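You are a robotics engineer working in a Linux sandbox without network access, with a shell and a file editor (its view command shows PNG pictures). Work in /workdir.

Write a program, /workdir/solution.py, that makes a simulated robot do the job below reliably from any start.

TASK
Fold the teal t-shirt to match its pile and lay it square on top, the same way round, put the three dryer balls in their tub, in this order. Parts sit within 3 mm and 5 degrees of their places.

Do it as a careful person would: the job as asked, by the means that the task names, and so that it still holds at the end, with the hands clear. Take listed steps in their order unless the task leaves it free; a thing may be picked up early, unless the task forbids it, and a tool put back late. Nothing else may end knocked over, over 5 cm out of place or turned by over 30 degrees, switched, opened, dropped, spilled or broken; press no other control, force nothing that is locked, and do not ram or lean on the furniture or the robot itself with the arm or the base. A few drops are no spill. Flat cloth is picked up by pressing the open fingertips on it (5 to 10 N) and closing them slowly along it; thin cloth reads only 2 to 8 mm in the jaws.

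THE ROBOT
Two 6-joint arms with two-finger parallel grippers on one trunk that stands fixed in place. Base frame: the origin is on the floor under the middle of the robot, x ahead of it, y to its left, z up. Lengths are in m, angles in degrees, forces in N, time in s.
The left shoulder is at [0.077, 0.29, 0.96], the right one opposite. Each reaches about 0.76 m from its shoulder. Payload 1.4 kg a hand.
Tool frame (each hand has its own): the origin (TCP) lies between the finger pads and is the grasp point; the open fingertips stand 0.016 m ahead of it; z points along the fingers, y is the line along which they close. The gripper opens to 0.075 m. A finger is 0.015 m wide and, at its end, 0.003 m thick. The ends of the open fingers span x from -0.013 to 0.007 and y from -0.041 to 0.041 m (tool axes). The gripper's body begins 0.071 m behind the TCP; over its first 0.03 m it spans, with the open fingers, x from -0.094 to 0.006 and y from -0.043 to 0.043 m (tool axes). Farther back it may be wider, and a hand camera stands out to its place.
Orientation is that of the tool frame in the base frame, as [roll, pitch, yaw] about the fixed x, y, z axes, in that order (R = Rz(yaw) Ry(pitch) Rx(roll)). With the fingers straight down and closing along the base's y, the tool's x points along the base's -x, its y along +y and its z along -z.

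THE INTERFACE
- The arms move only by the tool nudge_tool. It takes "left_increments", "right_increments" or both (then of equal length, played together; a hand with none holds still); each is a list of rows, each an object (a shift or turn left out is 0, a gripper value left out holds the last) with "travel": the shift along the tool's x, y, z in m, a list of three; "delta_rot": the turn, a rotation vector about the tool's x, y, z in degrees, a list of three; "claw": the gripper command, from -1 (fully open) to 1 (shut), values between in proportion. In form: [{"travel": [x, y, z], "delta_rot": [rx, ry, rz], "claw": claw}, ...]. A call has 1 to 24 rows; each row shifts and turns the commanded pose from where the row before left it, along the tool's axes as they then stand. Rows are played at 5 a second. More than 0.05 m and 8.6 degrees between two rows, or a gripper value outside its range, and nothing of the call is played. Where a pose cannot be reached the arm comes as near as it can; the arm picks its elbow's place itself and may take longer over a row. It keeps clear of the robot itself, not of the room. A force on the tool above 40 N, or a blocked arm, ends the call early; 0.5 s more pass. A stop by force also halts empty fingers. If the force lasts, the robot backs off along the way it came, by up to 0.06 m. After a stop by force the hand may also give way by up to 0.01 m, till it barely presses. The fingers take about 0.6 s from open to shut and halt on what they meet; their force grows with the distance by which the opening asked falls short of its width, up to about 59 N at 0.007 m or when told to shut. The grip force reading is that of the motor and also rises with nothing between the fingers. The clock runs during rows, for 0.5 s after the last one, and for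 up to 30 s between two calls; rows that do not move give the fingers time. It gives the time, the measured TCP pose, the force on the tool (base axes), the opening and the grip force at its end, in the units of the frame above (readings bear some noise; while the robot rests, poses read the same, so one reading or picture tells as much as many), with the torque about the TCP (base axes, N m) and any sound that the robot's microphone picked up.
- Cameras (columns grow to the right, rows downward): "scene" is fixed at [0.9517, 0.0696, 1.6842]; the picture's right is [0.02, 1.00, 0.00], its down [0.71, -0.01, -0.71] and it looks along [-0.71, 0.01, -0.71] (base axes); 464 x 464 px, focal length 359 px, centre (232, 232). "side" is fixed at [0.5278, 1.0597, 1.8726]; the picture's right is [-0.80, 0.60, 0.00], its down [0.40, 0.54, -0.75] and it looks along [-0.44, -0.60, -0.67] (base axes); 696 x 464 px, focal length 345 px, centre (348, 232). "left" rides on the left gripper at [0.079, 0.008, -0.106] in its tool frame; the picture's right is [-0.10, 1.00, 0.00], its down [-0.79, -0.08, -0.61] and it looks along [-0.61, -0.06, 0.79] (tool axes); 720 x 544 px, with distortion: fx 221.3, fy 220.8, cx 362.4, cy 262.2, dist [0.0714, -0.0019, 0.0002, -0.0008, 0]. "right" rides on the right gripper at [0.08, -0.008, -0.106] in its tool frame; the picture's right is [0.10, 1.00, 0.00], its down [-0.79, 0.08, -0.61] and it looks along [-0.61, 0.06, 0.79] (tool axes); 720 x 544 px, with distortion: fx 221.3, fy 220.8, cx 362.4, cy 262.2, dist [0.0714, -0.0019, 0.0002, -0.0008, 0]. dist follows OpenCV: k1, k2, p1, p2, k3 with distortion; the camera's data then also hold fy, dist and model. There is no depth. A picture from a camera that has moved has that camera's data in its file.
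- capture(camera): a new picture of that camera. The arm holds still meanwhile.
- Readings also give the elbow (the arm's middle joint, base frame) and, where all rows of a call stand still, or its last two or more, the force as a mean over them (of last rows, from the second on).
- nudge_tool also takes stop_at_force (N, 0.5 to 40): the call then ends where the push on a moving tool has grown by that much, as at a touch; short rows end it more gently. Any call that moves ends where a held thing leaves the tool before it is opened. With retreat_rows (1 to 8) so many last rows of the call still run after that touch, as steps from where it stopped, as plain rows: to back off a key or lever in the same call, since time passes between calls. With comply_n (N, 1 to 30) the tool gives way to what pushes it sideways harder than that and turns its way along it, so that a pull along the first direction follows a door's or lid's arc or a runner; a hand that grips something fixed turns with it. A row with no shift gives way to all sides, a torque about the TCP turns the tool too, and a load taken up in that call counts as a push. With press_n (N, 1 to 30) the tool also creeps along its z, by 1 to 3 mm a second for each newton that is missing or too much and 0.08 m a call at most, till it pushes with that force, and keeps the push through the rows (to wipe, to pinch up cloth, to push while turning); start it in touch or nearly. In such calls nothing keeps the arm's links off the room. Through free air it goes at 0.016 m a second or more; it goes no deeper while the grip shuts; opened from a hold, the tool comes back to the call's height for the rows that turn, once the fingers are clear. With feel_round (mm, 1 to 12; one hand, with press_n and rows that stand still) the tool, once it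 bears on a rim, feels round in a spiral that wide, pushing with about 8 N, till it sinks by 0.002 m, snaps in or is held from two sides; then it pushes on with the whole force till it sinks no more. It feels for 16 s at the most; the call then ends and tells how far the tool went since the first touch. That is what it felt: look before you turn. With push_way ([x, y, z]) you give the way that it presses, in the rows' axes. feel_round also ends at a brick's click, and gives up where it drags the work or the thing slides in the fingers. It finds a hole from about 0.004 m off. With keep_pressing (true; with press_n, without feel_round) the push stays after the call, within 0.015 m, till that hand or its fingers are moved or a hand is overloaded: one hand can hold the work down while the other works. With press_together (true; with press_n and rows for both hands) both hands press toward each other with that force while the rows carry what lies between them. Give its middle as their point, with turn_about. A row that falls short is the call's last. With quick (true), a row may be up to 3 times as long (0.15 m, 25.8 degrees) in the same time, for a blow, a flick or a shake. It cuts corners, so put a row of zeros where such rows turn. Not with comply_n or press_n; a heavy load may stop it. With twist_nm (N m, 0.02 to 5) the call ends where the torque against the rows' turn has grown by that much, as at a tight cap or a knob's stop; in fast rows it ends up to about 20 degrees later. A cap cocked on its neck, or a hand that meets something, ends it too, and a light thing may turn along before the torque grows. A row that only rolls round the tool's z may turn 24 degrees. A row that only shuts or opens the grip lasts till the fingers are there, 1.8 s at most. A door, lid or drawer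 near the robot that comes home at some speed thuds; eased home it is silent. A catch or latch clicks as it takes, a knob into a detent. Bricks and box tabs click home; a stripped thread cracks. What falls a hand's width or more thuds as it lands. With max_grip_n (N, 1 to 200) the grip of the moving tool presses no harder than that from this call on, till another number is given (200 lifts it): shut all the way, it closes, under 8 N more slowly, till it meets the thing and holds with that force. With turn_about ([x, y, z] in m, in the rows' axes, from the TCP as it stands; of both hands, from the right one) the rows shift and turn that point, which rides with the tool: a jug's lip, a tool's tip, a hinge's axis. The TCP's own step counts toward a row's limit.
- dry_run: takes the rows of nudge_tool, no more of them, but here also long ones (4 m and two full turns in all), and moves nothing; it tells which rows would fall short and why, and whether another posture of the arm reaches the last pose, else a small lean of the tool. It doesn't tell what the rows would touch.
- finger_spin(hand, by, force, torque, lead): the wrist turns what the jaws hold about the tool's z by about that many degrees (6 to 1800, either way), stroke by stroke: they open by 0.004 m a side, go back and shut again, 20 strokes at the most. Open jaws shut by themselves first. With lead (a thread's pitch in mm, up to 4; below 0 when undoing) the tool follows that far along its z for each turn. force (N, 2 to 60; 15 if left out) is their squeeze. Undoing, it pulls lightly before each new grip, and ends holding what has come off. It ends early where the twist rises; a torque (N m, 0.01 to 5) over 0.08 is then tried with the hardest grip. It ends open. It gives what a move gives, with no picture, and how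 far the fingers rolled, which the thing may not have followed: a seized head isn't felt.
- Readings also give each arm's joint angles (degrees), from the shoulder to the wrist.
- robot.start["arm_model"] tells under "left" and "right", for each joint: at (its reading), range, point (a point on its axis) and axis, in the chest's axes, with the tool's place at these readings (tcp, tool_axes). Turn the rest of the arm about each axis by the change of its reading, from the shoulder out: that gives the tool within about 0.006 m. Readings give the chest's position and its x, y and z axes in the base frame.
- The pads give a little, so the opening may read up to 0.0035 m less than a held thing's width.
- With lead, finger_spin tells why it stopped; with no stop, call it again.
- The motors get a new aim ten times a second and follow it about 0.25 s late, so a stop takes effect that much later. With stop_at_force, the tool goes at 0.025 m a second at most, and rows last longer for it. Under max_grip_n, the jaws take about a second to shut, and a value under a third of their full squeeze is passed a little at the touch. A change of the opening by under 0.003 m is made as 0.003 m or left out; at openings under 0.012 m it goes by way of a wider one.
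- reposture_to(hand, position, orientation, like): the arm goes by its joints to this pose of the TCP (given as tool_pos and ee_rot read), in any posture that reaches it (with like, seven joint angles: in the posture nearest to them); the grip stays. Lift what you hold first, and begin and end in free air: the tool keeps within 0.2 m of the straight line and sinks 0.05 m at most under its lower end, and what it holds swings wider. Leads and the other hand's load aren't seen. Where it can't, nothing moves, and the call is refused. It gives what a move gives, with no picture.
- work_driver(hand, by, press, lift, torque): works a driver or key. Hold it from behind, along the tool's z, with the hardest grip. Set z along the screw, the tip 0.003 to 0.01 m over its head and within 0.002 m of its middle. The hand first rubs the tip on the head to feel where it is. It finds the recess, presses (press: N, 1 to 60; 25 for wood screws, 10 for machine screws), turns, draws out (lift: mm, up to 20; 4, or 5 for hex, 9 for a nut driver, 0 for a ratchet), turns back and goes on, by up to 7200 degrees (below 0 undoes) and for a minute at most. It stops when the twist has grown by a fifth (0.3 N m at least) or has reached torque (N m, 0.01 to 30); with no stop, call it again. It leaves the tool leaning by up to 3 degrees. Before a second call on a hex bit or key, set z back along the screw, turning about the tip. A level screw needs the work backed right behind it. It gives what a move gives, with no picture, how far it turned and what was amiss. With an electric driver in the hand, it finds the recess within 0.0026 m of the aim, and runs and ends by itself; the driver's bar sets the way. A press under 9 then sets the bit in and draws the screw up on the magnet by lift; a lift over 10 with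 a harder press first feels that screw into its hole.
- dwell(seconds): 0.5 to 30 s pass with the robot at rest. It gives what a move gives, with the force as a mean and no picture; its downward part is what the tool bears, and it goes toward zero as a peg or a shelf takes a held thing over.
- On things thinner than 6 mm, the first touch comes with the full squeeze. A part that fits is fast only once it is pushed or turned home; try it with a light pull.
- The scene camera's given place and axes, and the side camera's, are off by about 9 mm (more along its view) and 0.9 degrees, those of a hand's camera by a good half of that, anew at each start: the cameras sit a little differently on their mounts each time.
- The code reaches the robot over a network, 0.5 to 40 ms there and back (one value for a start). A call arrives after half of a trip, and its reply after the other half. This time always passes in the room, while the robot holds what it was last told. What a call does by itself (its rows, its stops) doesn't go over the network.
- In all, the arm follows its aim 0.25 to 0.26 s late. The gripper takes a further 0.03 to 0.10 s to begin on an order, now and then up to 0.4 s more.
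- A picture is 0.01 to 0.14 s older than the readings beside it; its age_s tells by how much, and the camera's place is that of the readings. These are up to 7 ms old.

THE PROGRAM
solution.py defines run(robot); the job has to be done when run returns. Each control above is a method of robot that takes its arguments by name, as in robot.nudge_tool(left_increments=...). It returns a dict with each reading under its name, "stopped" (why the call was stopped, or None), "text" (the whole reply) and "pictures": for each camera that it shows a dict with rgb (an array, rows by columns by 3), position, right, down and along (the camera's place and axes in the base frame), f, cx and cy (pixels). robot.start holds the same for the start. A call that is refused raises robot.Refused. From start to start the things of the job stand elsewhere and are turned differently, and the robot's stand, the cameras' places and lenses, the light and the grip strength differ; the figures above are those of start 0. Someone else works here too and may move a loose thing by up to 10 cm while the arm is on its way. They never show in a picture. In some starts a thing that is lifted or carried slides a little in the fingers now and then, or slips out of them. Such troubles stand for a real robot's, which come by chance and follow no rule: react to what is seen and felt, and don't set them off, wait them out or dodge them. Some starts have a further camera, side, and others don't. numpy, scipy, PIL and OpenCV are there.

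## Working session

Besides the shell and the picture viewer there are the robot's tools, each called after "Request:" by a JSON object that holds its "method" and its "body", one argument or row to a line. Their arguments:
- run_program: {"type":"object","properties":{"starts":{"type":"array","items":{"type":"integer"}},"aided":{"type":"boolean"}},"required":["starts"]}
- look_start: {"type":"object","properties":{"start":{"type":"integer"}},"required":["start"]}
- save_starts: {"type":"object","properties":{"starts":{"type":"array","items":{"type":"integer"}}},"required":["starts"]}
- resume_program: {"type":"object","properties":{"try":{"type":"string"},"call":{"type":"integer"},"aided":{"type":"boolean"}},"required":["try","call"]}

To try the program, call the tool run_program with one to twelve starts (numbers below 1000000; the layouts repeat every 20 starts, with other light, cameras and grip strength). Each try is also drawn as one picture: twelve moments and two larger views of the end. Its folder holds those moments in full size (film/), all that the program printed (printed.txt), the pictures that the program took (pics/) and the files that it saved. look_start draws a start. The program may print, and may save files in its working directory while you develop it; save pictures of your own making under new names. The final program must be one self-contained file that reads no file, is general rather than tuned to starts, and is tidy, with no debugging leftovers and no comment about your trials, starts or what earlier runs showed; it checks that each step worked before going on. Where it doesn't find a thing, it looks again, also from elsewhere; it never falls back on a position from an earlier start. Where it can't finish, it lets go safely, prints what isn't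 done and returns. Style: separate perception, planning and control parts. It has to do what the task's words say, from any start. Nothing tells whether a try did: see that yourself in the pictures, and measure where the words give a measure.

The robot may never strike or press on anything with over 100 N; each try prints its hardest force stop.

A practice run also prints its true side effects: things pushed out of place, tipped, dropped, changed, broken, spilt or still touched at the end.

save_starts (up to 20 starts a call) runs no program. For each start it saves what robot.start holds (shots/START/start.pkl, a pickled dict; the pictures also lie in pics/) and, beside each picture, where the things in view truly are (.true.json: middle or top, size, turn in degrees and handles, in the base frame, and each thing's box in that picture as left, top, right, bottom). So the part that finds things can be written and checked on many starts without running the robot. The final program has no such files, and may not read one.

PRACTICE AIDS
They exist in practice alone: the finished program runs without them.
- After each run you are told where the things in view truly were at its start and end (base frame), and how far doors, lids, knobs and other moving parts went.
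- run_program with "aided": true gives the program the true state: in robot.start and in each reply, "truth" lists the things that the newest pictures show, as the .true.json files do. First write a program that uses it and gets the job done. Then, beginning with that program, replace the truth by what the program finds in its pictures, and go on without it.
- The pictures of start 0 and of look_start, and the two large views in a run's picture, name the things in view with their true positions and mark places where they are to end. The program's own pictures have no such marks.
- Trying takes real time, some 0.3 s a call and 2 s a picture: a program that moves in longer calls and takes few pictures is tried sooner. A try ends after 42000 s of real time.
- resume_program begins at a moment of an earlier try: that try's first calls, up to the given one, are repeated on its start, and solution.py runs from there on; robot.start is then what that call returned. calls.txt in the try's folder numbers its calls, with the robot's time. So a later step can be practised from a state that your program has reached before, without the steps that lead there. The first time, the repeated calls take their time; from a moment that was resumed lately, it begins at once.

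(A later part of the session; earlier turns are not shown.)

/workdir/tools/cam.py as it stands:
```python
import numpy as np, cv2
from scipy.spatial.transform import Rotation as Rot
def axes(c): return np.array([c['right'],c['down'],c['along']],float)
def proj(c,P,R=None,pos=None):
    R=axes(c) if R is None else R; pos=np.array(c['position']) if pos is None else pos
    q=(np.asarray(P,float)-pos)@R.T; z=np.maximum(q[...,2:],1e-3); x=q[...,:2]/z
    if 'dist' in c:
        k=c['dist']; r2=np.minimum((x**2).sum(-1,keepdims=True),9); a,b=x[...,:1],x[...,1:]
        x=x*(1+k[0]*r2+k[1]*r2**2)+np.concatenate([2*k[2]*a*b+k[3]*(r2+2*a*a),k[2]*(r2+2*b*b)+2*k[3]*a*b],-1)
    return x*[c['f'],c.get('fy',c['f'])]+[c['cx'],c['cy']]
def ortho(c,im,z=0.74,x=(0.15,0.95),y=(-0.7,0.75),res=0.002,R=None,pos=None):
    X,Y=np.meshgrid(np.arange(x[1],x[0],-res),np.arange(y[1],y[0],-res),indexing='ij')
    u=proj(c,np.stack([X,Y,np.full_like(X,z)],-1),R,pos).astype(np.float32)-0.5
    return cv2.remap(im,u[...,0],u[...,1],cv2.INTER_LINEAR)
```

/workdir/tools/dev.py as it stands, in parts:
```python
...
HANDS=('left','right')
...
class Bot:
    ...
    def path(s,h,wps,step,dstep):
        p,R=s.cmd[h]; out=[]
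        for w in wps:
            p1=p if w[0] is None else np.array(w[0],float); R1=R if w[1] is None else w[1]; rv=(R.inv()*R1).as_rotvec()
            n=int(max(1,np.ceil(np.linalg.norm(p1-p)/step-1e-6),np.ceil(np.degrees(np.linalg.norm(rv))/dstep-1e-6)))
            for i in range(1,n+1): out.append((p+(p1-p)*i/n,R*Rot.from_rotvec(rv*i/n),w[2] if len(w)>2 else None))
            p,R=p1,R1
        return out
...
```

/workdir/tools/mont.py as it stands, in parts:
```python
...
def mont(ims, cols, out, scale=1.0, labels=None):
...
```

View /workdir/view/a.png

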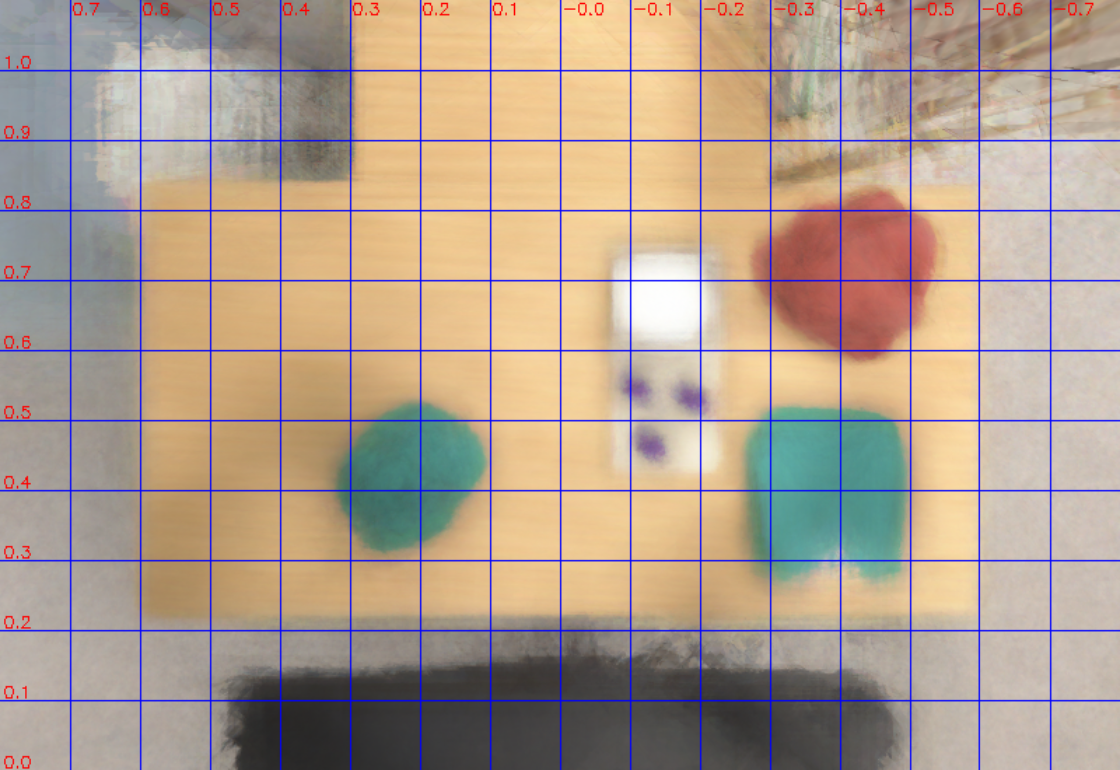

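```bash
cd /workdir; cat > tools/truepose.py <<'E'
"dev only: fit the true camera pose of a hand picture from known table edges and balls"
import numpy as np, cv2
from cam import *
from scipy.optimize import least_squares
from scipy.spatial import cKDTree
BALLS=np.array([[0.55,-0.11,0.773],[0.535,-0.19,0.773],[0.47,-0.13,0.773]])
LINES=[([0.22,-0.6],[0.22,0.6]),([0.22,0.6],[0.84,0.6]),([0.84,0.6],[0.84,0.3]),([0.22,-0.6],[0.84,-0.6])]
def rays(c,u):
    K=np.array([[c['f'],0,c['cx']],[0,c.get('fy',c['f']),c['cy']],[0,0,1]])
    x=cv2.undistortPointsIter(np.asarray(u,np.float64).reshape(-1,1,2),K,np.array(c.get('dist',np.zeros(5)),float),None,None,(3,30,1e-6)).reshape(-1,2)
    d=np.c_[x,np.ones(len(x))]; return d/np.linalg.norm(d,axis=1,keepdims=True)
def feats(c,im):
    hsv=cv2.cvtColor(cv2.GaussianBlur(im,(0,0),0.8),cv2.COLOR_BGR2HSV); H,S,V=[hsv[...,i].astype(int) for i in range(3)]
    wood=((H>9)&(H<26)&(S>70)&(V>70)).astype(np.uint8)
    n,l,st,_=cv2.connectedComponentsWithStats(wood); wood=(l==1+st[1:,4].argmax()).astype(np.uint8)
    other=cv2.dilate((((H>70)&(H<100)&(S>70))|(V<55)|((S>100)&((H<8)|(H>170)))).astype(np.uint8),np.ones((7,7),np.uint8))
    C=max(cv2.findContours(wood,cv2.RETR_EXTERNAL,cv2.CHAIN_APPROX_NONE)[0],key=len)[:,0]
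    C=C[(C[:,0]>2)&(C[:,0]<717)&(C[:,1]>2)&(C[:,1]<541)]; C=C[other[C[:,1],C[:,0]]==0]
    pur=((H>120)&(H<150)&(S>70)).astype(np.uint8); pur=cv2.morphologyEx(pur,cv2.MORPH_CLOSE,np.ones((3,3),np.uint8))
    n,l,st,ce=cv2.connectedComponentsWithStats(pur); B=[]
    for i in range(1,n):
        if st[i,4]>60:
            d=rays(c,np.argwhere(l==i)[:,::-1]+0.5); w=d[:,2]**3; m=(d*w[:,None]).sum(0); B.append((m/np.linalg.norm(m),w.sum()/c['f']**2))
    return rays(c,C[::2]+0.5),B
def fit(c,im,free_pos=0.006):
    E,B=feats(c,im); R0=axes(c); p0=np.array(c['position'])
    def res(x,gate):
        R=R0@Rot.from_rotvec(x[:3]).as_matrix().T; p=p0+x[3:]; D=E@R; out=[]
        t=(0.74-p[2])/np.minimum(D[:,2],-1e-3); P=p+D*t[:,None]
        for k,(a,b) in enumerate(LINES):
            a=np.r_[a,0.74]; b=np.r_[b,0.74]
            if k==0 and p[2]>0 and p[0]<0.22: a=a-[0,0,0.03]; b=b-[0,0,0.03]
            n=np.cross(a-p,b-p); n/=np.linalg.norm(n); s=(P-a)@(b-a)/((b-a)@(b-a))
            out.append(np.where((s>0.02)&(s<0.98),D@n,9))
        out=np.array(out); r=out[np.abs(out).argmin(0),np.arange(len(E))]; which=np.abs(out).argmin(0)
        T=BALLS-p; dist=np.linalg.norm(T,axis=1); T/=dist[:,None]; rb=[]
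        for d,area in B:
            d=d@R; j=np.linalg.norm(T-d,axis=1).argmin()
            if 0.5<area/(np.pi*(0.0225/dist[j])**2)<1.3: rb.append(T[j]-d)
        return r,which,np.array(rb).reshape(-1,3)
    best=None
    x0=np.zeros(6)
    if len(B):
        T=(BALLS-p0); T/=np.linalg.norm(T,axis=1,keepdims=True); m=sum(d*a for d,a in B)@R0; m/=np.linalg.norm(m); x0[:3]=np.cross(m,T.mean(0))
        if np.linalg.norm(x0)>0.17: x0[:]=0
    x=x0
    for sc in (0.05,0.02,0.008,0.004):
        def f(x):
            r,w,rb=res(x,sc); rb=np.r_[rb.ravel(),np.zeros(9)][:9]
            return np.r_[np.tanh(r/sc)*sc/0.004*0.15,np.tanh(rb/(3*sc))*3*sc/0.004,x[3:]/free_pos,x[:3]/0.1]
        x=least_squares(f,x,x_scale=0.01,diff_step=None,max_nfev=15).x
    r,w,rb=res(x,0); cnt=[int(((w==k)&(np.abs(r)<0.006)).sum()) for k in range(4)]
    return x,cnt,rb
E
python3 - <<'E'
import sys,pickle; sys.path.insert(0,'tools')
from truepose import *
np.set_printoptions(suppress=True,linewidth=200)
for s in (0,4,6):
    L=pickle.load(open(f'runs/005_start{s}/log.pkl','rb'))
    for h in('left','right'):
        for e in L:
            if e['name']=='capture' and e['args']['camera']==h and e['note'] not in('pinched','touch','hang'):
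                c=e['cam']; x,cnt,rb=fit(c,cv2.imread(f'runs/005_start{s}/'+e['file']))
                if sum(k>25 for k in cnt)+(len(rb)>=2)<3: continue
                Rt=Rot.from_euler('xyz',e['read'][h+'_ee_rot'],degrees=True)
                print(s,h,e['note'],'tool-frame rot',np.degrees(Rt.inv().apply(x[:3])).round(1),'base',np.degrees(x[:3]).round(1),'dp',(x[3:]*1000).round(0),cnt,len(rb),np.round(e['read'][h+'_joint angles']).astype(int)[[0,1,3,4,5,6]])
E
```

```text
0 left cal0 tool-frame rot [-1.9 -1.5  0.6] base [ 2.  -1.5  0.3] dp [-0. -0. -2.] [0, 98, 42, 59] 3 [17 -8 74 88 97 15]
0 left cal1 tool-frame rot [-2.5 -0.7  0.8] base [ 1.9 -1.9  0.2] dp [ 0. -2. -2.] [23, 0, 85, 129] 3 [30 29 48 82 89  1]
0 left laid0 tool-frame rot [-2.3 -1.   0.6] base [ 2.3 -1.   0.5] dp [-1.  0. -0.] [0, 62, 41, 32] 3 [  4 -10  76  87  92   3]
0 left laid1 tool-frame rot [-2.4 -0.7  0.6] base [ 2.4 -0.6  0.6] dp [-0. -1. -2.] [0, 81, 43, 27] 3 [ -6 -11  77  85  85  -4]
0 left above tool-frame rot [-2.9 -1.   1.5] base [ 2.9 -1.1 -1.5] dp [-4. -1.  1.] [0, 29, 73, 0] 3 [20 49 67 64 87 20]
0 left laid2 tool-frame rot [-2.3 -0.9  0.6] base [ 2.3 -0.9  0.7] dp [-0. -1. -2.] [0, 85, 42, 26] 3 [ -1 -14  82  82  88   0]
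0 right cal0 tool-frame rot [-0.8  3.   2.6] base [ 1.7  3.  -2.2] dp [-2.  3.  2.] [0, 48, 42, 124] 3 [ -7 -12  86  86  88  -6]
0 right cal1 tool-frame rot [-3.6  2.5  4. ] base [ 4.   3.3 -2.9] dp [ 0.  4. -0.] [0, 0, 35, 122] 3 [-31  25  62  82  79 -40]
0 right cal2 tool-frame rot [1.2 1.8 3.2] base [-1.7  1.9 -2.9] dp [ 1. -1.  2.] [317, 0, 49, 112] 0 [ 14  14 119  56  88  14]
0 right cal3 tool-frame rot [-3.6  0.8  2.9] base [ 1.5  3.1 -3.2] dp [-2. -1.  1.] [167, 31, 0, 122] 0 [-18  19 113  57  93 -63]
0 right laid1 tool-frame rot [-0.   3.5  3.4] base [-1.2  3.8 -2.8] dp [-3. -4.  3.] [98, 52, 19, 0] 3 [28  0 74 87 81 -5]
0 right laid2 tool-frame rot [-0.   3.5  3.4] base [-1.2  3.8 -2.8] dp [-3. -4.  3.] [98, 52, 18, 0] 3 [28  0 74 87 81 -5]
4 left cal0 tool-frame rot [-3.9  3.6  2. ] base [4.4 3.6 0.3] dp [-1.  2.  0.] [0, 100, 36, 37] 3 [ 14 -10  72  87  97  13]
4 left cal1 tool-frame rot [-3.4  7.1  1.4] base [6.7 4.3 0.2] dp [ 1.  5. -1.] [78, 0, 96, 117] 3 [29 27 45 83 90 -1]
4 left laid0 tool-frame rot [-2.7  4.4  1.2] base [2.9 4.4 0.3] dp [-2.  2.  0.] [0, 98, 39, 31] 3 [  0 -11  72  87  90   1]
4 left laid1 tool-frame rot [-2.5  4.5  1.2] base [2.8 4.5 0.2] dp [-2.  1.  0.] [0, 97, 40, 29] 3 [ -1 -12  73  87  89  -1]
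4 left laid2 tool-frame rot [-2.3  4.6  1.2] base [2.6 4.6 0.2] dp [-1.  1. -0.] [0, 95, 38, 32] 3 [ -4 -14  74  87  87  -3]
4 left above tool-frame rot [-4.   3.2  1.9] base [ 4.1  3.2 -1.4] dp [-0.  7.  4.] [0, 86, 39, 0] 2 [14 39 71 64 92 14]
4 right cal0 tool-frame rot [-1.2 -3.3  1. ] base [ 1.5 -3.3 -0.4] dp [-1. -0. -0.] [0, 60, 40, 5] 3 [  6 -12  78  87  93   5]
4 right cal2 tool-frame rot [-2.4 -2.4 -0.1] base [ 2.5 -2.3 -0.1] dp [-1.  2. -5.] [260, 52, 36, 0] 3 [ 22  16 106  60  88  21]
4 right laid0 tool-frame rot [-1.1 -3.5  0.1] base [ 3.  -1.9  0.3] dp [-0.  2. -0.] [90, 32, 4, 0] 3 [38 -2 72 81 86 -3]
4 right laid1 tool-frame rot [-1.  -3.5  0. ] base [ 3.  -2.   0.4] dp [-1.  3. -0.] [90, 31, 3, 0] 3 [38 -2 72 81 86 -3]
4 right laid2 tool-frame rot [-1.1 -3.5 -0. ] base [ 3.  -2.   0.4] dp [-1.  3. -0.] [90, 36, 3, 0] 3 [38 -2 72 81 86 -3]
6 left cal0 tool-frame rot [-0.8  0.5  3.3] base [ 2.4  0.5 -2.4] dp [-2.  1.  2.] [0, 94, 44, 0] 3 [ 13 -10  72  88  97  11]
6 left cal1 tool-frame rot [-0.9  1.   3. ] base [ 2.2 -0.1 -2.3] dp [2. 4. 2.] [92, 0, 88, 0] 3 [29 26 47 83 90 -1]
6 left laid0 tool-frame rot [-0.7  0.5  2.8] base [ 2.   0.5 -2.1] dp [-2.  1.  2.] [0, 94, 41, 0] 3 [  0 -12  75  87  90   0]
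6 left laid1 tool-frame rot [-0.5  0.3  2.9] base [ 1.9  0.3 -2.3] dp [-2.  1.  2.] [0, 99, 42, 13] 3 [ -2 -14  79  85  88  -1]
6 left laid2 tool-frame rot [-0.5  0.4  2.8] base [ 1.9  0.4 -2.2] dp [-2.  1.  2.] [0, 88, 42, 0] 3 [ -2 -12  78  85  88  -2]
6 right cal0 tool-frame rot [-1.6  1.   2.7] base [ 2.6  1.  -1.8] dp [-2. -1. -0.] [0, 58, 41, 0] 3 [  2 -11  79  88  91   2]
6 right cal1 tool-frame rot [-1.3  0.1  2.6] base [ 2.1  0.5 -2. ] dp [-3. -4.  0.] [0, 50, 28, 63] 3 [-27  22  59  83  78 -35]
6 right cal2 tool-frame rot [-1.3  0.3  2.2] base [ 1.1  0.3 -2.3] dp [-6.  2. -2.] [315, 18, 65, 94] 1 [ 21  14 111  58  88  20]
6 right laid0 tool-frame rot [-1.3  1.1  2.2] base [ 0.8  2.3 -1.3] dp [-1. -2.  1.] [101, 28, 0, 0] 3 [36 -3 74 81 85 -4]
6 right laid1 tool-frame rot [-1.3  1.   2.2] base [ 0.9  2.3 -1.3] dp [-1. -2.  0.] [100, 56, 1, 0] 3 [36 -3 74 81 85 -4]
6 right laid2 tool-frame rot [-1.3  1.1  2.1] base [ 0.9  2.3 -1.2] dp [-1. -2.  0.] [100, 44, 1, 0] 3 [36 -3 74 81 85 -4]
```

```bash
cd /workdir
python3 - <<'E'
import sys,pickle; sys.path.insert(0,'tools')
from dev import *; from cam import *; from mont import *
ims=[];MS={}
for h in HANDS:
    m=np.mean([pickle.load(open(f'shots/{i}/start.pkl','rb'))['pictures'][h]['rgb'].max(-1)<95 for i in range(40)],0)
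    ims.append((m*255).astype(np.uint8)); 
    d=pickle.load(open('shots/0/start.pkl','rb')); c=d['pictures'][h]
    R=Rot.from_euler('xyz',d[h+'_ee_rot'],degrees=True); p=np.array(d[h+'_tool_pos'])
    print(h,R.inv().apply(c['position']-p).round(4),R.inv().apply(axes(c)).round(4).tolist())
    for y in(-0.0375,0.0375): print(proj(c,p+R.apply([0,y,0.016])).round(1),proj(c,p+R.apply([0.007,y,0.016])).round(1))
mont(ims,2,'view/a.png',0.8)
E
```

```text
left [ 0.0792  0.0079 -0.1066] [[-0.095, 0.9954, 0.0012], [-0.7872, -0.0744, -0.6122], [-0.6094, -0.0592, 0.7907]]
[305.9 248.2] [303.2 239.3]
[419.9 239.2] [420.7 229.7]
right [ 0.0794 -0.007  -0.1063] [[0.0989, 0.9952, 0.0015], [-0.786, 0.079, -0.6132], [-0.6103, 0.0594, 0.79]]
[303.3 239. ] [302.5 229.4]
[417.5 248.6] [420.2 239.7]
```

View /workdir/view/a.png

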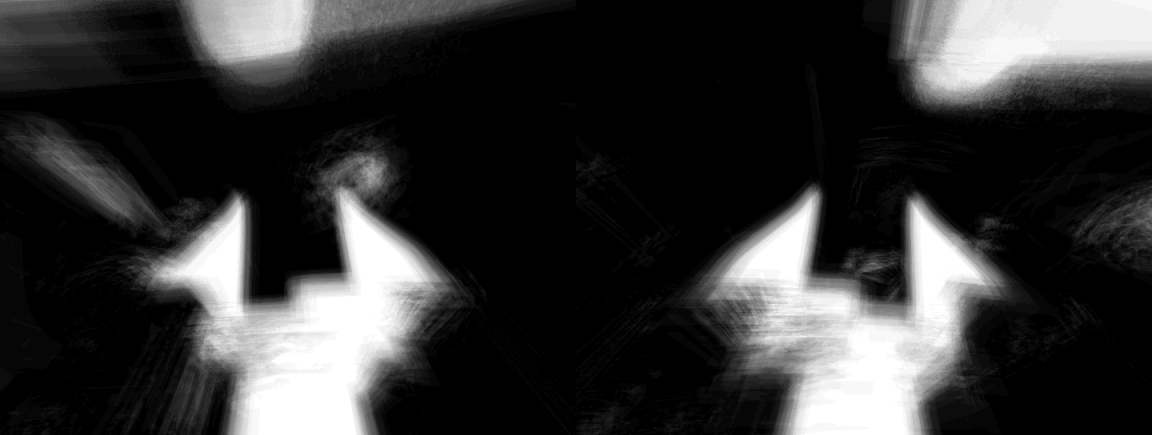

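```bash
cd /workdir; ls; wc -l tools/*.py solution.py
```

```text
pics
runs
shots
solution.py
start0
tools
view
   14 tools/cam.py
   87 tools/dev.py
   15 tools/mont.py
   53 tools/truepose.py
   64 solution.py
  233 total
```

```bash
cd /workdir; cat tools/dev.py; cat tools/cam.py; cat tools/truepose.py; cat tools/mont.py
```

```text
import numpy as np, time, os, pickle, cv2
from scipy.spatial.transform import Rotation as Rot
HANDS=('left','right')
SH={'left':np.array([0.06,0.3,0.96]),'right':np.array([0.06,-0.3,0.96])}
def unit(v): v=np.asarray(v,float); return v/np.linalg.norm(v)
def frame(z,y):
    z=unit(z); y=unit(np.asarray(y,float)-z*np.dot(y,z)); return Rot.from_matrix(np.column_stack([np.cross(y,z),y,z]))
DOWN=frame([0,0,-1],[0,1,0])
def Rz(a): return Rot.from_euler('z',a,degrees=True)
def Ry(a): return Rot.from_euler('y',a,degrees=True)
def Rx(a): return Rot.from_euler('x',a,degrees=True)
def tool(heading=0,pitch=0,roll=0):
    "lean forward by pitch toward heading, then roll about own z (positive = ccw seen from above when down)"
    return Rz(heading)*Ry(-pitch)*Rz(roll)*DOWN
def ik(h,p,R):
    "returns joints (yaw, shoulder, elbow, wristpitch, wristyaw, roll), slack(m), margin(deg)"
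    M=R.as_matrix(); w=np.asarray(p)-0.1666*M[:,2]-0.0434*M[:,0]-SH[h]
    yaw=np.arctan2(w[1],w[0]); r=np.array([np.cos(yaw),np.sin(yaw),0]); s=np.array([-r[1],r[0],0])
    z=M[:,2]; side=np.arcsin(z@s); u=unit(z-s*(z@s))
    pit=np.arctan2(u@r,u[2])%(2*np.pi)
    a=np.hypot(w[0],w[1])-0.02-0.074*(u@r); b=w[2]-0.074*u[2]
    d=np.hypot(a,b); L1,L2=0.264,0.252
    slack=L1+L2-d
    el=np.arccos(np.clip((d*d-L1*L1-L2*L2)/(2*L1*L2),-1,1))
    sh=np.arctan2(a,b)-np.arctan2(L2*np.sin(el),L1+L2*np.cos(el))
    x0=np.cross(s,u); y0=np.cross(z,x0)
    roll=np.arctan2(M[:,0]@y0,M[:,0]@x0)
    q=np.degrees([yaw,sh,el+0.24,pit-sh-el-0.24,side,roll])
    margin=min(88-abs(q[3]),88-abs(q[4]),118-abs(q[5]),q[1]+88,118-q[1],175-q[2])
    return q,slack,margin
def ok(h,p,R,s=0.008,m=1):
    q,sl,ma=ik(h,p,R); return sl>s and ma>m
def bearing(h,p): return np.degrees(np.arctan2(p[1]-SH[h][1],p[0]-SH[h][0]))
def claw_for(w): return float(np.clip(1-2*w/0.075,-1,1))
class Timeout(Exception): pass
class Bot:
    def __init__(s,robot,deadline=None,verbose=True):
        s.robot=robot; s.r=robot.start; s.log=[]; s.t0=time.time(); s.deadline=deadline; s.verbose=verbose
        s.cmd={h:s.pose(h) for h in HANDS}; s.truth=robot.start.get('truth'); s.n=0
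        s.tag=os.path.basename(os.getcwd()); s.start=int(s.tag.split('start')[1].split('_')[0]) if 'start' in s.tag else -1
    def pose(s,h): return np.array(s.r[h+'_tool_pos']),Rot.from_euler('xyz',s.r[h+'_ee_rot'],degrees=True)
    def save(s): pickle.dump(s.log,open('log.pkl','wb'))
    def call(s,name,note='',**k):
        if s.deadline and time.time()>s.deadline: raise Timeout()
        t=time.time(); r=getattr(s.robot,name)(**k); s.n+=1
        e={a:b for a,b in r.items() if a!='pictures'}; e.update(name=name,note=note,args=k,real=time.time()-t,n=s.n,wall=time.time())
        if name=='capture':
            c=r['pictures'][k['camera']]; e['cam']={a:b for a,b in c.items() if a!='rgb'}; e['read']={a:b for a,b in s.r.items() if a not in('pictures','text','truth')}
            os.makedirs('my',exist_ok=True); e['file']=f"my/{s.n:03d}_{k['camera']}_{note}.jpg"; cv2.imwrite(e['file'],c['rgb'][:,:,::-1],[cv2.IMWRITE_JPEG_QUALITY,97])
        if r.get('truth'): s.truth=r['truth']
        if 'left_tool_pos' in r: s.r=r
        s.log.append(e); s.save()
        return r
    def look(s,cam,note=''): return s.call('capture',note,camera=cam)['pictures'][cam]
    def shirt(s):
        T=[t for t in s.truth if t['name']=='teal t-shirt']; return T[0] if T else None
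    def path(s,h,wps,step,dstep):
        p,R=s.cmd[h]; out=[]
        for w in wps:
            p1=p if w[0] is None else np.array(w[0],float); R1=R if w[1] is None else w[1]; rv=(R.inv()*R1).as_rotvec()
            n=int(max(1,np.ceil(np.linalg.norm(p1-p)/step-1e-6),np.ceil(np.degrees(np.linalg.norm(rv))/dstep-1e-6)))
            for i in range(1,n+1): out.append((p+(p1-p)*i/n,R*Rot.from_rotvec(rv*i/n),w[2] if len(w)>2 else None))
            p,R=p1,R1
        return out
    def move(s,note='',step=0.049,dstep=8.5,left=None,right=None,**k):
        P={h:s.path(h,w,step,dstep) for h,w in(('left',left),('right',right)) if w}
        n=max(len(v) for v in P.values())
        for v in P.values(): v+= [(v[-1][0],v[-1][1],None)]*(n-len(v))
        if step>0.05 or dstep>8.6: k['quick']=True
        for i in range(0,n,24):
            a={}
            for h,v in P.items():
                p,R=s.cmd[h]; rows=[]
                for p1,R1,c in v[i:i+24]:
                    d={'travel':R.inv().apply(p1-p).tolist(),'delta_rot':np.degrees((R.inv()*R1).as_rotvec()).tolist()}
                    if c is not None: d['claw']=float(c)
                    rows.append(d); p,R=p1,R1
                a[h+'_increments']=rows; s.cmd[h]=(p,R)
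            r=s.call('nudge_tool',note,**a,**k)
            s.log[-1]['cmd']={h:(s.cmd[h][0],s.cmd[h][1].as_rotvec()) for h in HANDS}
            if s.verbose:
                extra=[l for l in r['text'].split('\n') if not l.startswith(('t:','left_','right_','chest','left joints','right joints'))]
                print(f"{s.n} {note} t={r['t']} real={s.log[-1]['real']:.0f} rows={min(24,n-i)}",*[f"{h[0]}:{r[h+'_tool_pos']} e={np.round((s.pose(h)[0]-s.cmd[h][0])*1000).astype(int)} a={np.degrees((s.pose(h)[1].inv()*s.cmd[h][1]).magnitude()):.1f} F={r[h+'_force']} w={r[h+'_gripper_width']}" for h in P],r['stopped'] or '',*extra,flush=True)
            if r['stopped'] or 'press_n' in k:
                for h in P: s.cmd[h]=s.pose(h)
            if r['stopped']: break
        return r
import numpy as np, cv2
from scipy.spatial.transform import Rotation as Rot
def axes(c): return np.array([c['right'],c['down'],c['along']],float)
def proj(c,P,R=None,pos=None):
    R=axes(c) if R is None else R; pos=np.array(c['position']) if pos is None else pos
    q=(np.asarray(P,float)-pos)@R.T; z=np.maximum(q[...,2:],1e-3); x=q[...,:2]/z
    if 'dist' in c:
        k=c['dist']; r2=np.minimum((x**2).sum(-1,keepdims=True),9); a,b=x[...,:1],x[...,1:]
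        x=x*(1+k[0]*r2+k[1]*r2**2)+np.concatenate([2*k[2]*a*b+k[3]*(r2+2*a*a),k[2]*(r2+2*b*b)+2*k[3]*a*b],-1)
    return x*[c['f'],c.get('fy',c['f'])]+[c['cx'],c['cy']]
def ortho(c,im,z=0.74,x=(0.15,0.95),y=(-0.7,0.75),res=0.002,R=None,pos=None):
    X,Y=np.meshgrid(np.arange(x[1],x[0],-res),np.arange(y[1],y[0],-res),indexing='ij')
    u=proj(c,np.stack([X,Y,np.full_like(X,z)],-1),R,pos).astype(np.float32)-0.5
    return cv2.remap(im,u[...,0],u[...,1],cv2.INTER_LINEAR)
"dev only: fit the true camera pose of a hand picture from known table edges and balls"
import numpy as np, cv2
from cam import *
from scipy.optimize import least_squares
from scipy.spatial import cKDTree
BALLS=np.array([[0.55,-0.11,0.773],[0.535,-0.19,0.773],[0.47,-0.13,0.773]])
LINES=[([0.22,-0.6],[0.22,0.6]),([0.22,0.6],[0.84,0.6]),([0.84,0.6],[0.84,0.3]),([0.22,-0.6],[0.84,-0.6])]
def rays(c,u):
    K=np.array([[c['f'],0,c['cx']],[0,c.get('fy',c['f']),c['cy']],[0,0,1]])
    x=cv2.undistortPointsIter(np.asarray(u,np.float64).reshape(-1,1,2),K,np.array(c.get('dist',np.zeros(5)),float),None,None,(3,30,1e-6)).reshape(-1,2)
    d=np.c_[x,np.ones(len(x))]; return d/np.linalg.norm(d,axis=1,keepdims=True)
def feats(c,im):
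    hsv=cv2.cvtColor(cv2.GaussianBlur(im,(0,0),0.8),cv2.COLOR_BGR2HSV); H,S,V=[hsv[...,i].astype(int) for i in range(3)]
    wood=((H>9)&(H<26)&(S>70)&(V>70)).astype(np.uint8)
    n,l,st,_=cv2.connectedComponentsWithStats(wood); wood=(l==1+st[1:,4].argmax()).astype(np.uint8)
    other=cv2.dilate((((H>70)&(H<100)&(S>70))|(V<55)|((S>100)&((H<8)|(H>170)))).astype(np.uint8),np.ones((7,7),np.uint8))
    C=max(cv2.findContours(wood,cv2.RETR_EXTERNAL,cv2.CHAIN_APPROX_NONE)[0],key=len)[:,0]
    C=C[(C[:,0]>2)&(C[:,0]<717)&(C[:,1]>2)&(C[:,1]<541)]; C=C[other[C[:,1],C[:,0]]==0]
    pur=((H>120)&(H<150)&(S>70)).astype(np.uint8); pur=cv2.morphologyEx(pur,cv2.MORPH_CLOSE,np.ones((3,3),np.uint8))
    n,l,st,ce=cv2.connectedComponentsWithStats(pur); B=[]
    for i in range(1,n):
        if st[i,4]>60:
            d=rays(c,np.argwhere(l==i)[:,::-1]+0.5); w=d[:,2]**3; m=(d*w[:,None]).sum(0); B.append((m/np.linalg.norm(m),w.sum()/c['f']**2))
    return rays(c,C[::2]+0.5),B
def fit(c,im,free_pos=0.006):
    E,B=feats(c,im); R0=axes(c); p0=np.array(c['position'])
    def res(x,gate):
        R=R0@Rot.from_rotvec(x[:3]).as_matrix().T; p=p0+x[3:]; D=E@R; out=[]
        t=(0.74-p[2])/np.minimum(D[:,2],-1e-3); P=p+D*t[:,None]
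        for k,(a,b) in enumerate(LINES):
            a=np.r_[a,0.74]; b=np.r_[b,0.74]
            if k==0 and p[2]>0 and p[0]<0.22: a=a-[0,0,0.03]; b=b-[0,0,0.03]
            n=np.cross(a-p,b-p); n/=np.linalg.norm(n); s=(P-a)@(b-a)/((b-a)@(b-a))
            out.append(np.where((s>0.02)&(s<0.98),D@n,9))
        out=np.array(out); r=out[np.abs(out).argmin(0),np.arange(len(E))]; which=np.abs(out).argmin(0)
        T=BALLS-p; dist=np.linalg.norm(T,axis=1); T/=dist[:,None]; rb=[]
        for d,area in B:
            d=d@R; j=np.linalg.norm(T-d,axis=1).argmin()
            if 0.5<area/(np.pi*(0.0225/dist[j])**2)<1.3: rb.append(T[j]-d)
        return r,which,np.array(rb).reshape(-1,3)
    best=None
    x0=np.zeros(6)
    if len(B):
        T=(BALLS-p0); T/=np.linalg.norm(T,axis=1,keepdims=True); m=sum(d*a for d,a in B)@R0; m/=np.linalg.norm(m); x0[:3]=np.cross(m,T.mean(0))
        if np.linalg.norm(x0)>0.17: x0[:]=0
    x=x0
    for sc in (0.05,0.02,0.008,0.004):
        def f(x):
            r,w,rb=res(x,sc); rb=np.r_[rb.ravel(),np.zeros(9)][:9]
            return np.r_[np.tanh(r/sc)*sc/0.004*0.15,np.tanh(rb/(3*sc))*3*sc/0.004,x[3:]/free_pos,x[:3]/0.1]
        x=least_squares(f,x,x_scale=0.01,diff_step=None,max_nfev=15).x
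    r,w,rb=res(x,0); cnt=[int(((w==k)&(np.abs(r)<0.006)).sum()) for k in range(4)]
    return x,cnt,rb
import sys, cv2, numpy as np
def mont(ims, cols, out, scale=1.0, labels=None):
    ims=[cv2.imread(i) if isinstance(i,str) else i for i in ims]
    ims=[cv2.resize(i,None,fx=scale,fy=scale,interpolation=cv2.INTER_AREA if scale<1 else cv2.INTER_CUBIC) for i in ims]
    h=max(i.shape[0] for i in ims); w=max(i.shape[1] for i in ims)
    rows=(len(ims)+cols-1)//cols
    M=np.zeros((rows*h,cols*w,3),np.uint8)
    for k,i in enumerate(ims):
        if i.ndim==2: i=cv2.cvtColor(i,cv2.COLOR_GRAY2BGR)
        r,c=divmod(k,cols); M[r*h:r*h+i.shape[0],c*w:c*w+i.shape[1]]=i
        if labels: cv2.putText(M,str(labels[k]),(c*w+4,r*h+16),0,0.55,(0,0,0),3); cv2.putText(M,str(labels[k]),(c*w+4,r*h+16),0,0.55,(0,255,255),1)
    cv2.imwrite(out,M)
if __name__=='__main__':
    import os
    mont(sys.argv[4:],int(sys.argv[2]),sys.argv[1],float(sys.argv[3]),[os.path.basename(a)[:-4] for a in sys.argv[4:]])
```

```bash
cd /workdir; cat solution.py; ls runs; ls runs/005_start0; cat runs/005_start0/calls.txt | head -60
```

```text
import sys; sys.path.insert(0,'/workdir/tools')
from dev import *
DEADLINE=1798561440
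def corners(b): return np.array(b.shirt()['own_corners'])
def report(b,note):
    for cam in ('side','scene','right'): b.look(cam,note)
    s=b.shirt(); print('   TRUTH',note,s and {k:s[k] for k in('centre','own_corners','neck','lies_open','top_z')},flush=True)
def calib(b):
    V=[([0.30,0.25,1.16],tool(0,30),[0.30,-0.25,1.16],tool(0,30)),
       ([0.42,0.10,1.10],tool(-30,25),[0.42,-0.42,1.10],tool(10,25)),
       ([0.45,0.35,0.92],tool(0,0),[0.33,-0.15,0.92],tool(0,0)),
       ([0.33,0.05,0.92],tool(0,0,-60),[0.36,-0.35,0.92],tool(0,0,45)),
       ([0.60,0.10,0.95],tool(-20,40),[0.55,-0.3,0.95],tool(0,25))]
    for i,(pl,Rl,pr,Rr) in enumerate(V):
        b.move(f'cal{i}',0.12,20,left=[(pl,Rl),(None,None)],right=[(pr,Rr),(None,None)])
        for h in HANDS: b.look(h,f'cal{i}')
    b.move('totouch',0.12,20,left=[([0.4,0.45,0.9],DOWN),([0.4,0.45,0.785],DOWN)],right=[([0.4,-0.15,0.92],DOWN),([0.32,-0.1,0.9],DOWN),([0.32,-0.1,0.785],DOWN)])
    for z in (0.77,0.76,0.755,0.75,0.745,0.74):
        b.move(f'z{z}',left=[([0.4,0.45,z],DOWN)]+[(None,None)]*2,right=[([0.32,-0.1,z],DOWN)]+[(None,None)]*2)
    for h in HANDS: b.look(h,'touch')
    b.look('scene','touch'); b.look('side','touch')
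    b.move('up',left=[([0.4,0.45,0.93],DOWN)],right=[([0.32,-0.1,0.92],DOWN)])
def pinch(b,h,p,R,mode):
    p=np.array([p[0],p[1],0.756])
    w=0.05
    b.move('above',0.12,20,**{h:[(p+[0,0,0.10],R,claw_for(w))]}); b.look(h,'above')
    if mode==0:
        b.move('down',**{h:[(p+[0,0,0.008],R)]})
        b.move('press',press_n=7,**{h:[(None,None)]*3+[(None,None,claw_for(x)) for x in(0.04,0.03,0.02,0.01,0)]})
    elif mode==1:
        b.move('down',**{h:[(p+[0,0,0.02],R),(p-[0,0,0.008],R),(None,None)]})
        b.move('shut',**{h:[(None,None,1)]})
    else:
        b.move('down',**{h:[(p+[0,0,0.02],R),(p-[0,0,0.008],R),(None,None)]+[(p-[0,0,0.008+0.0002*i],R,claw_for(x)) for i,x in enumerate((0.04,0.03,0.02,0.01,0,0),1)]})
    b.look(h,'pinched')
def lift(b):
    p=b.cmd['left'][0]
    b.move('lift',0.09,16,left=[([p[0],p[1],0.9],None),([0.42,0.2,1.15],tool(-15,40)),([0.42,0.10,1.43],tool(-29,100))])
    report(b,'hang')
def lay(b):
    b.move('lay',0.06,10,left=[([0.42,0.10,1.33],tool(-29,75)),([0.42,0.3,1.08],tool(0,30)),([0.42,0.5,0.85],tool(29,0)),([0.42,0.54,0.79],tool(29,0))])
def main(b):
    mode=b.start%3
    calib(b)
    s=b.shirt(); c=np.array(s['centre'])
    b.move('overheap',0.12,20,left=[([c[0],c[1],0.93],DOWN)],right=[([0.30,-0.08,1.16],tool(42,32))])
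    b.move('heap',left=[([c[0],c[1],s['top_z']-0.035],DOWN)])
    b.move('shut',left=[(None,None,1)])
    for k in range(3):
        lift(b); lay(b)
        b.move('open',left=[(None,None,-0.3)])
        b.move('rise',0.12,20,left=[([0.42,0.54,0.9],None),([0.30,0.3,1.16],tool(0,30))])
        report(b,f'laid{k}'); b.look('left',f'laid{k}')
        s=b.shirt(); C=np.vstack([s['own_corners'],s['corners']]); tip=C[np.argmin(C[:,1])]
        d=unit((np.array(s['centre'])-tip)*[1,1,0])
        b.move('to',0.12,20,left=[([tip[0],tip[1],0.95],DOWN)])
        pinch(b,'left',tip+0.02*d,DOWN,mode)
    lift(b)
def run(robot):
    b=Bot(robot,DEADLINE)
    print('wall',time.strftime('%X'))
    try: main(b)
    except Timeout: print('timeout')
    print('wall',time.strftime('%X'))
002_start1
003_start0
005_start0
005_start1
005_start10
005_start13
005_start14
005_start15
005_start17
005_start2
005_start4
005_start5
005_start6
005_start8
calls.txt
film
film.png
log.pkl
my
pics
printed.txt
solution.py
1 1.5 s nudge_tool
2 1.5 s capture
3 1.5 s capture
4 2.7 s nudge_tool
5 2.7 s capture
6 2.8 s capture
7 4.1 s nudge_tool
8 4.2 s capture
9 4.2 s capture
10 5.5 s nudge_tool
11 5.6 s capture
12 5.6 s capture
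13 7.0 s nudge_tool
14 7.0 s capture
15 7.0 s capture
16 8.6 s nudge_tool
17 9.4 s nudge_tool
18 10.1 s nudge_tool
19 10.8 s nudge_tool
20 11.6 s nudge_tool
21 12.3 s nudge_tool
22 13.1 s nudge_tool
23 13.1 s capture
24 13.2 s capture
25 13.2 s capture
26 13.2 s capture
27 14.6 s nudge_tool
28 15.7 s nudge_tool
29 16.7 s nudge_tool
30 18.8 s nudge_tool
31 21.0 s nudge_tool
32 21.0 s capture
33 21.0 s capture
34 21.1 s capture
35 25.0 s nudge_tool
36 26.8 s nudge_tool
37 28.4 s nudge_tool
38 28.4 s capture
39 28.4 s capture
40 28.5 s capture
41 28.5 s capture
42 29.7 s nudge_tool
43 30.4 s nudge_tool
44 30.5 s capture
45 31.4 s nudge_tool
46 37.0 s nudge_tool
47 37.0 s capture
48 39.6 s nudge_tool
49 39.6 s capture
50 39.6 s capture
51 39.7 s capture
52 43.7 s nudge_tool
53 45.1 s nudge_tool
54 46.6 s nudge_tool
55 46.7 s capture
56 46.7 s capture
57 46.8 s capture
58 46.8 s capture
59 48.0 s nudge_tool
60 48.7 s nudge_tool
```

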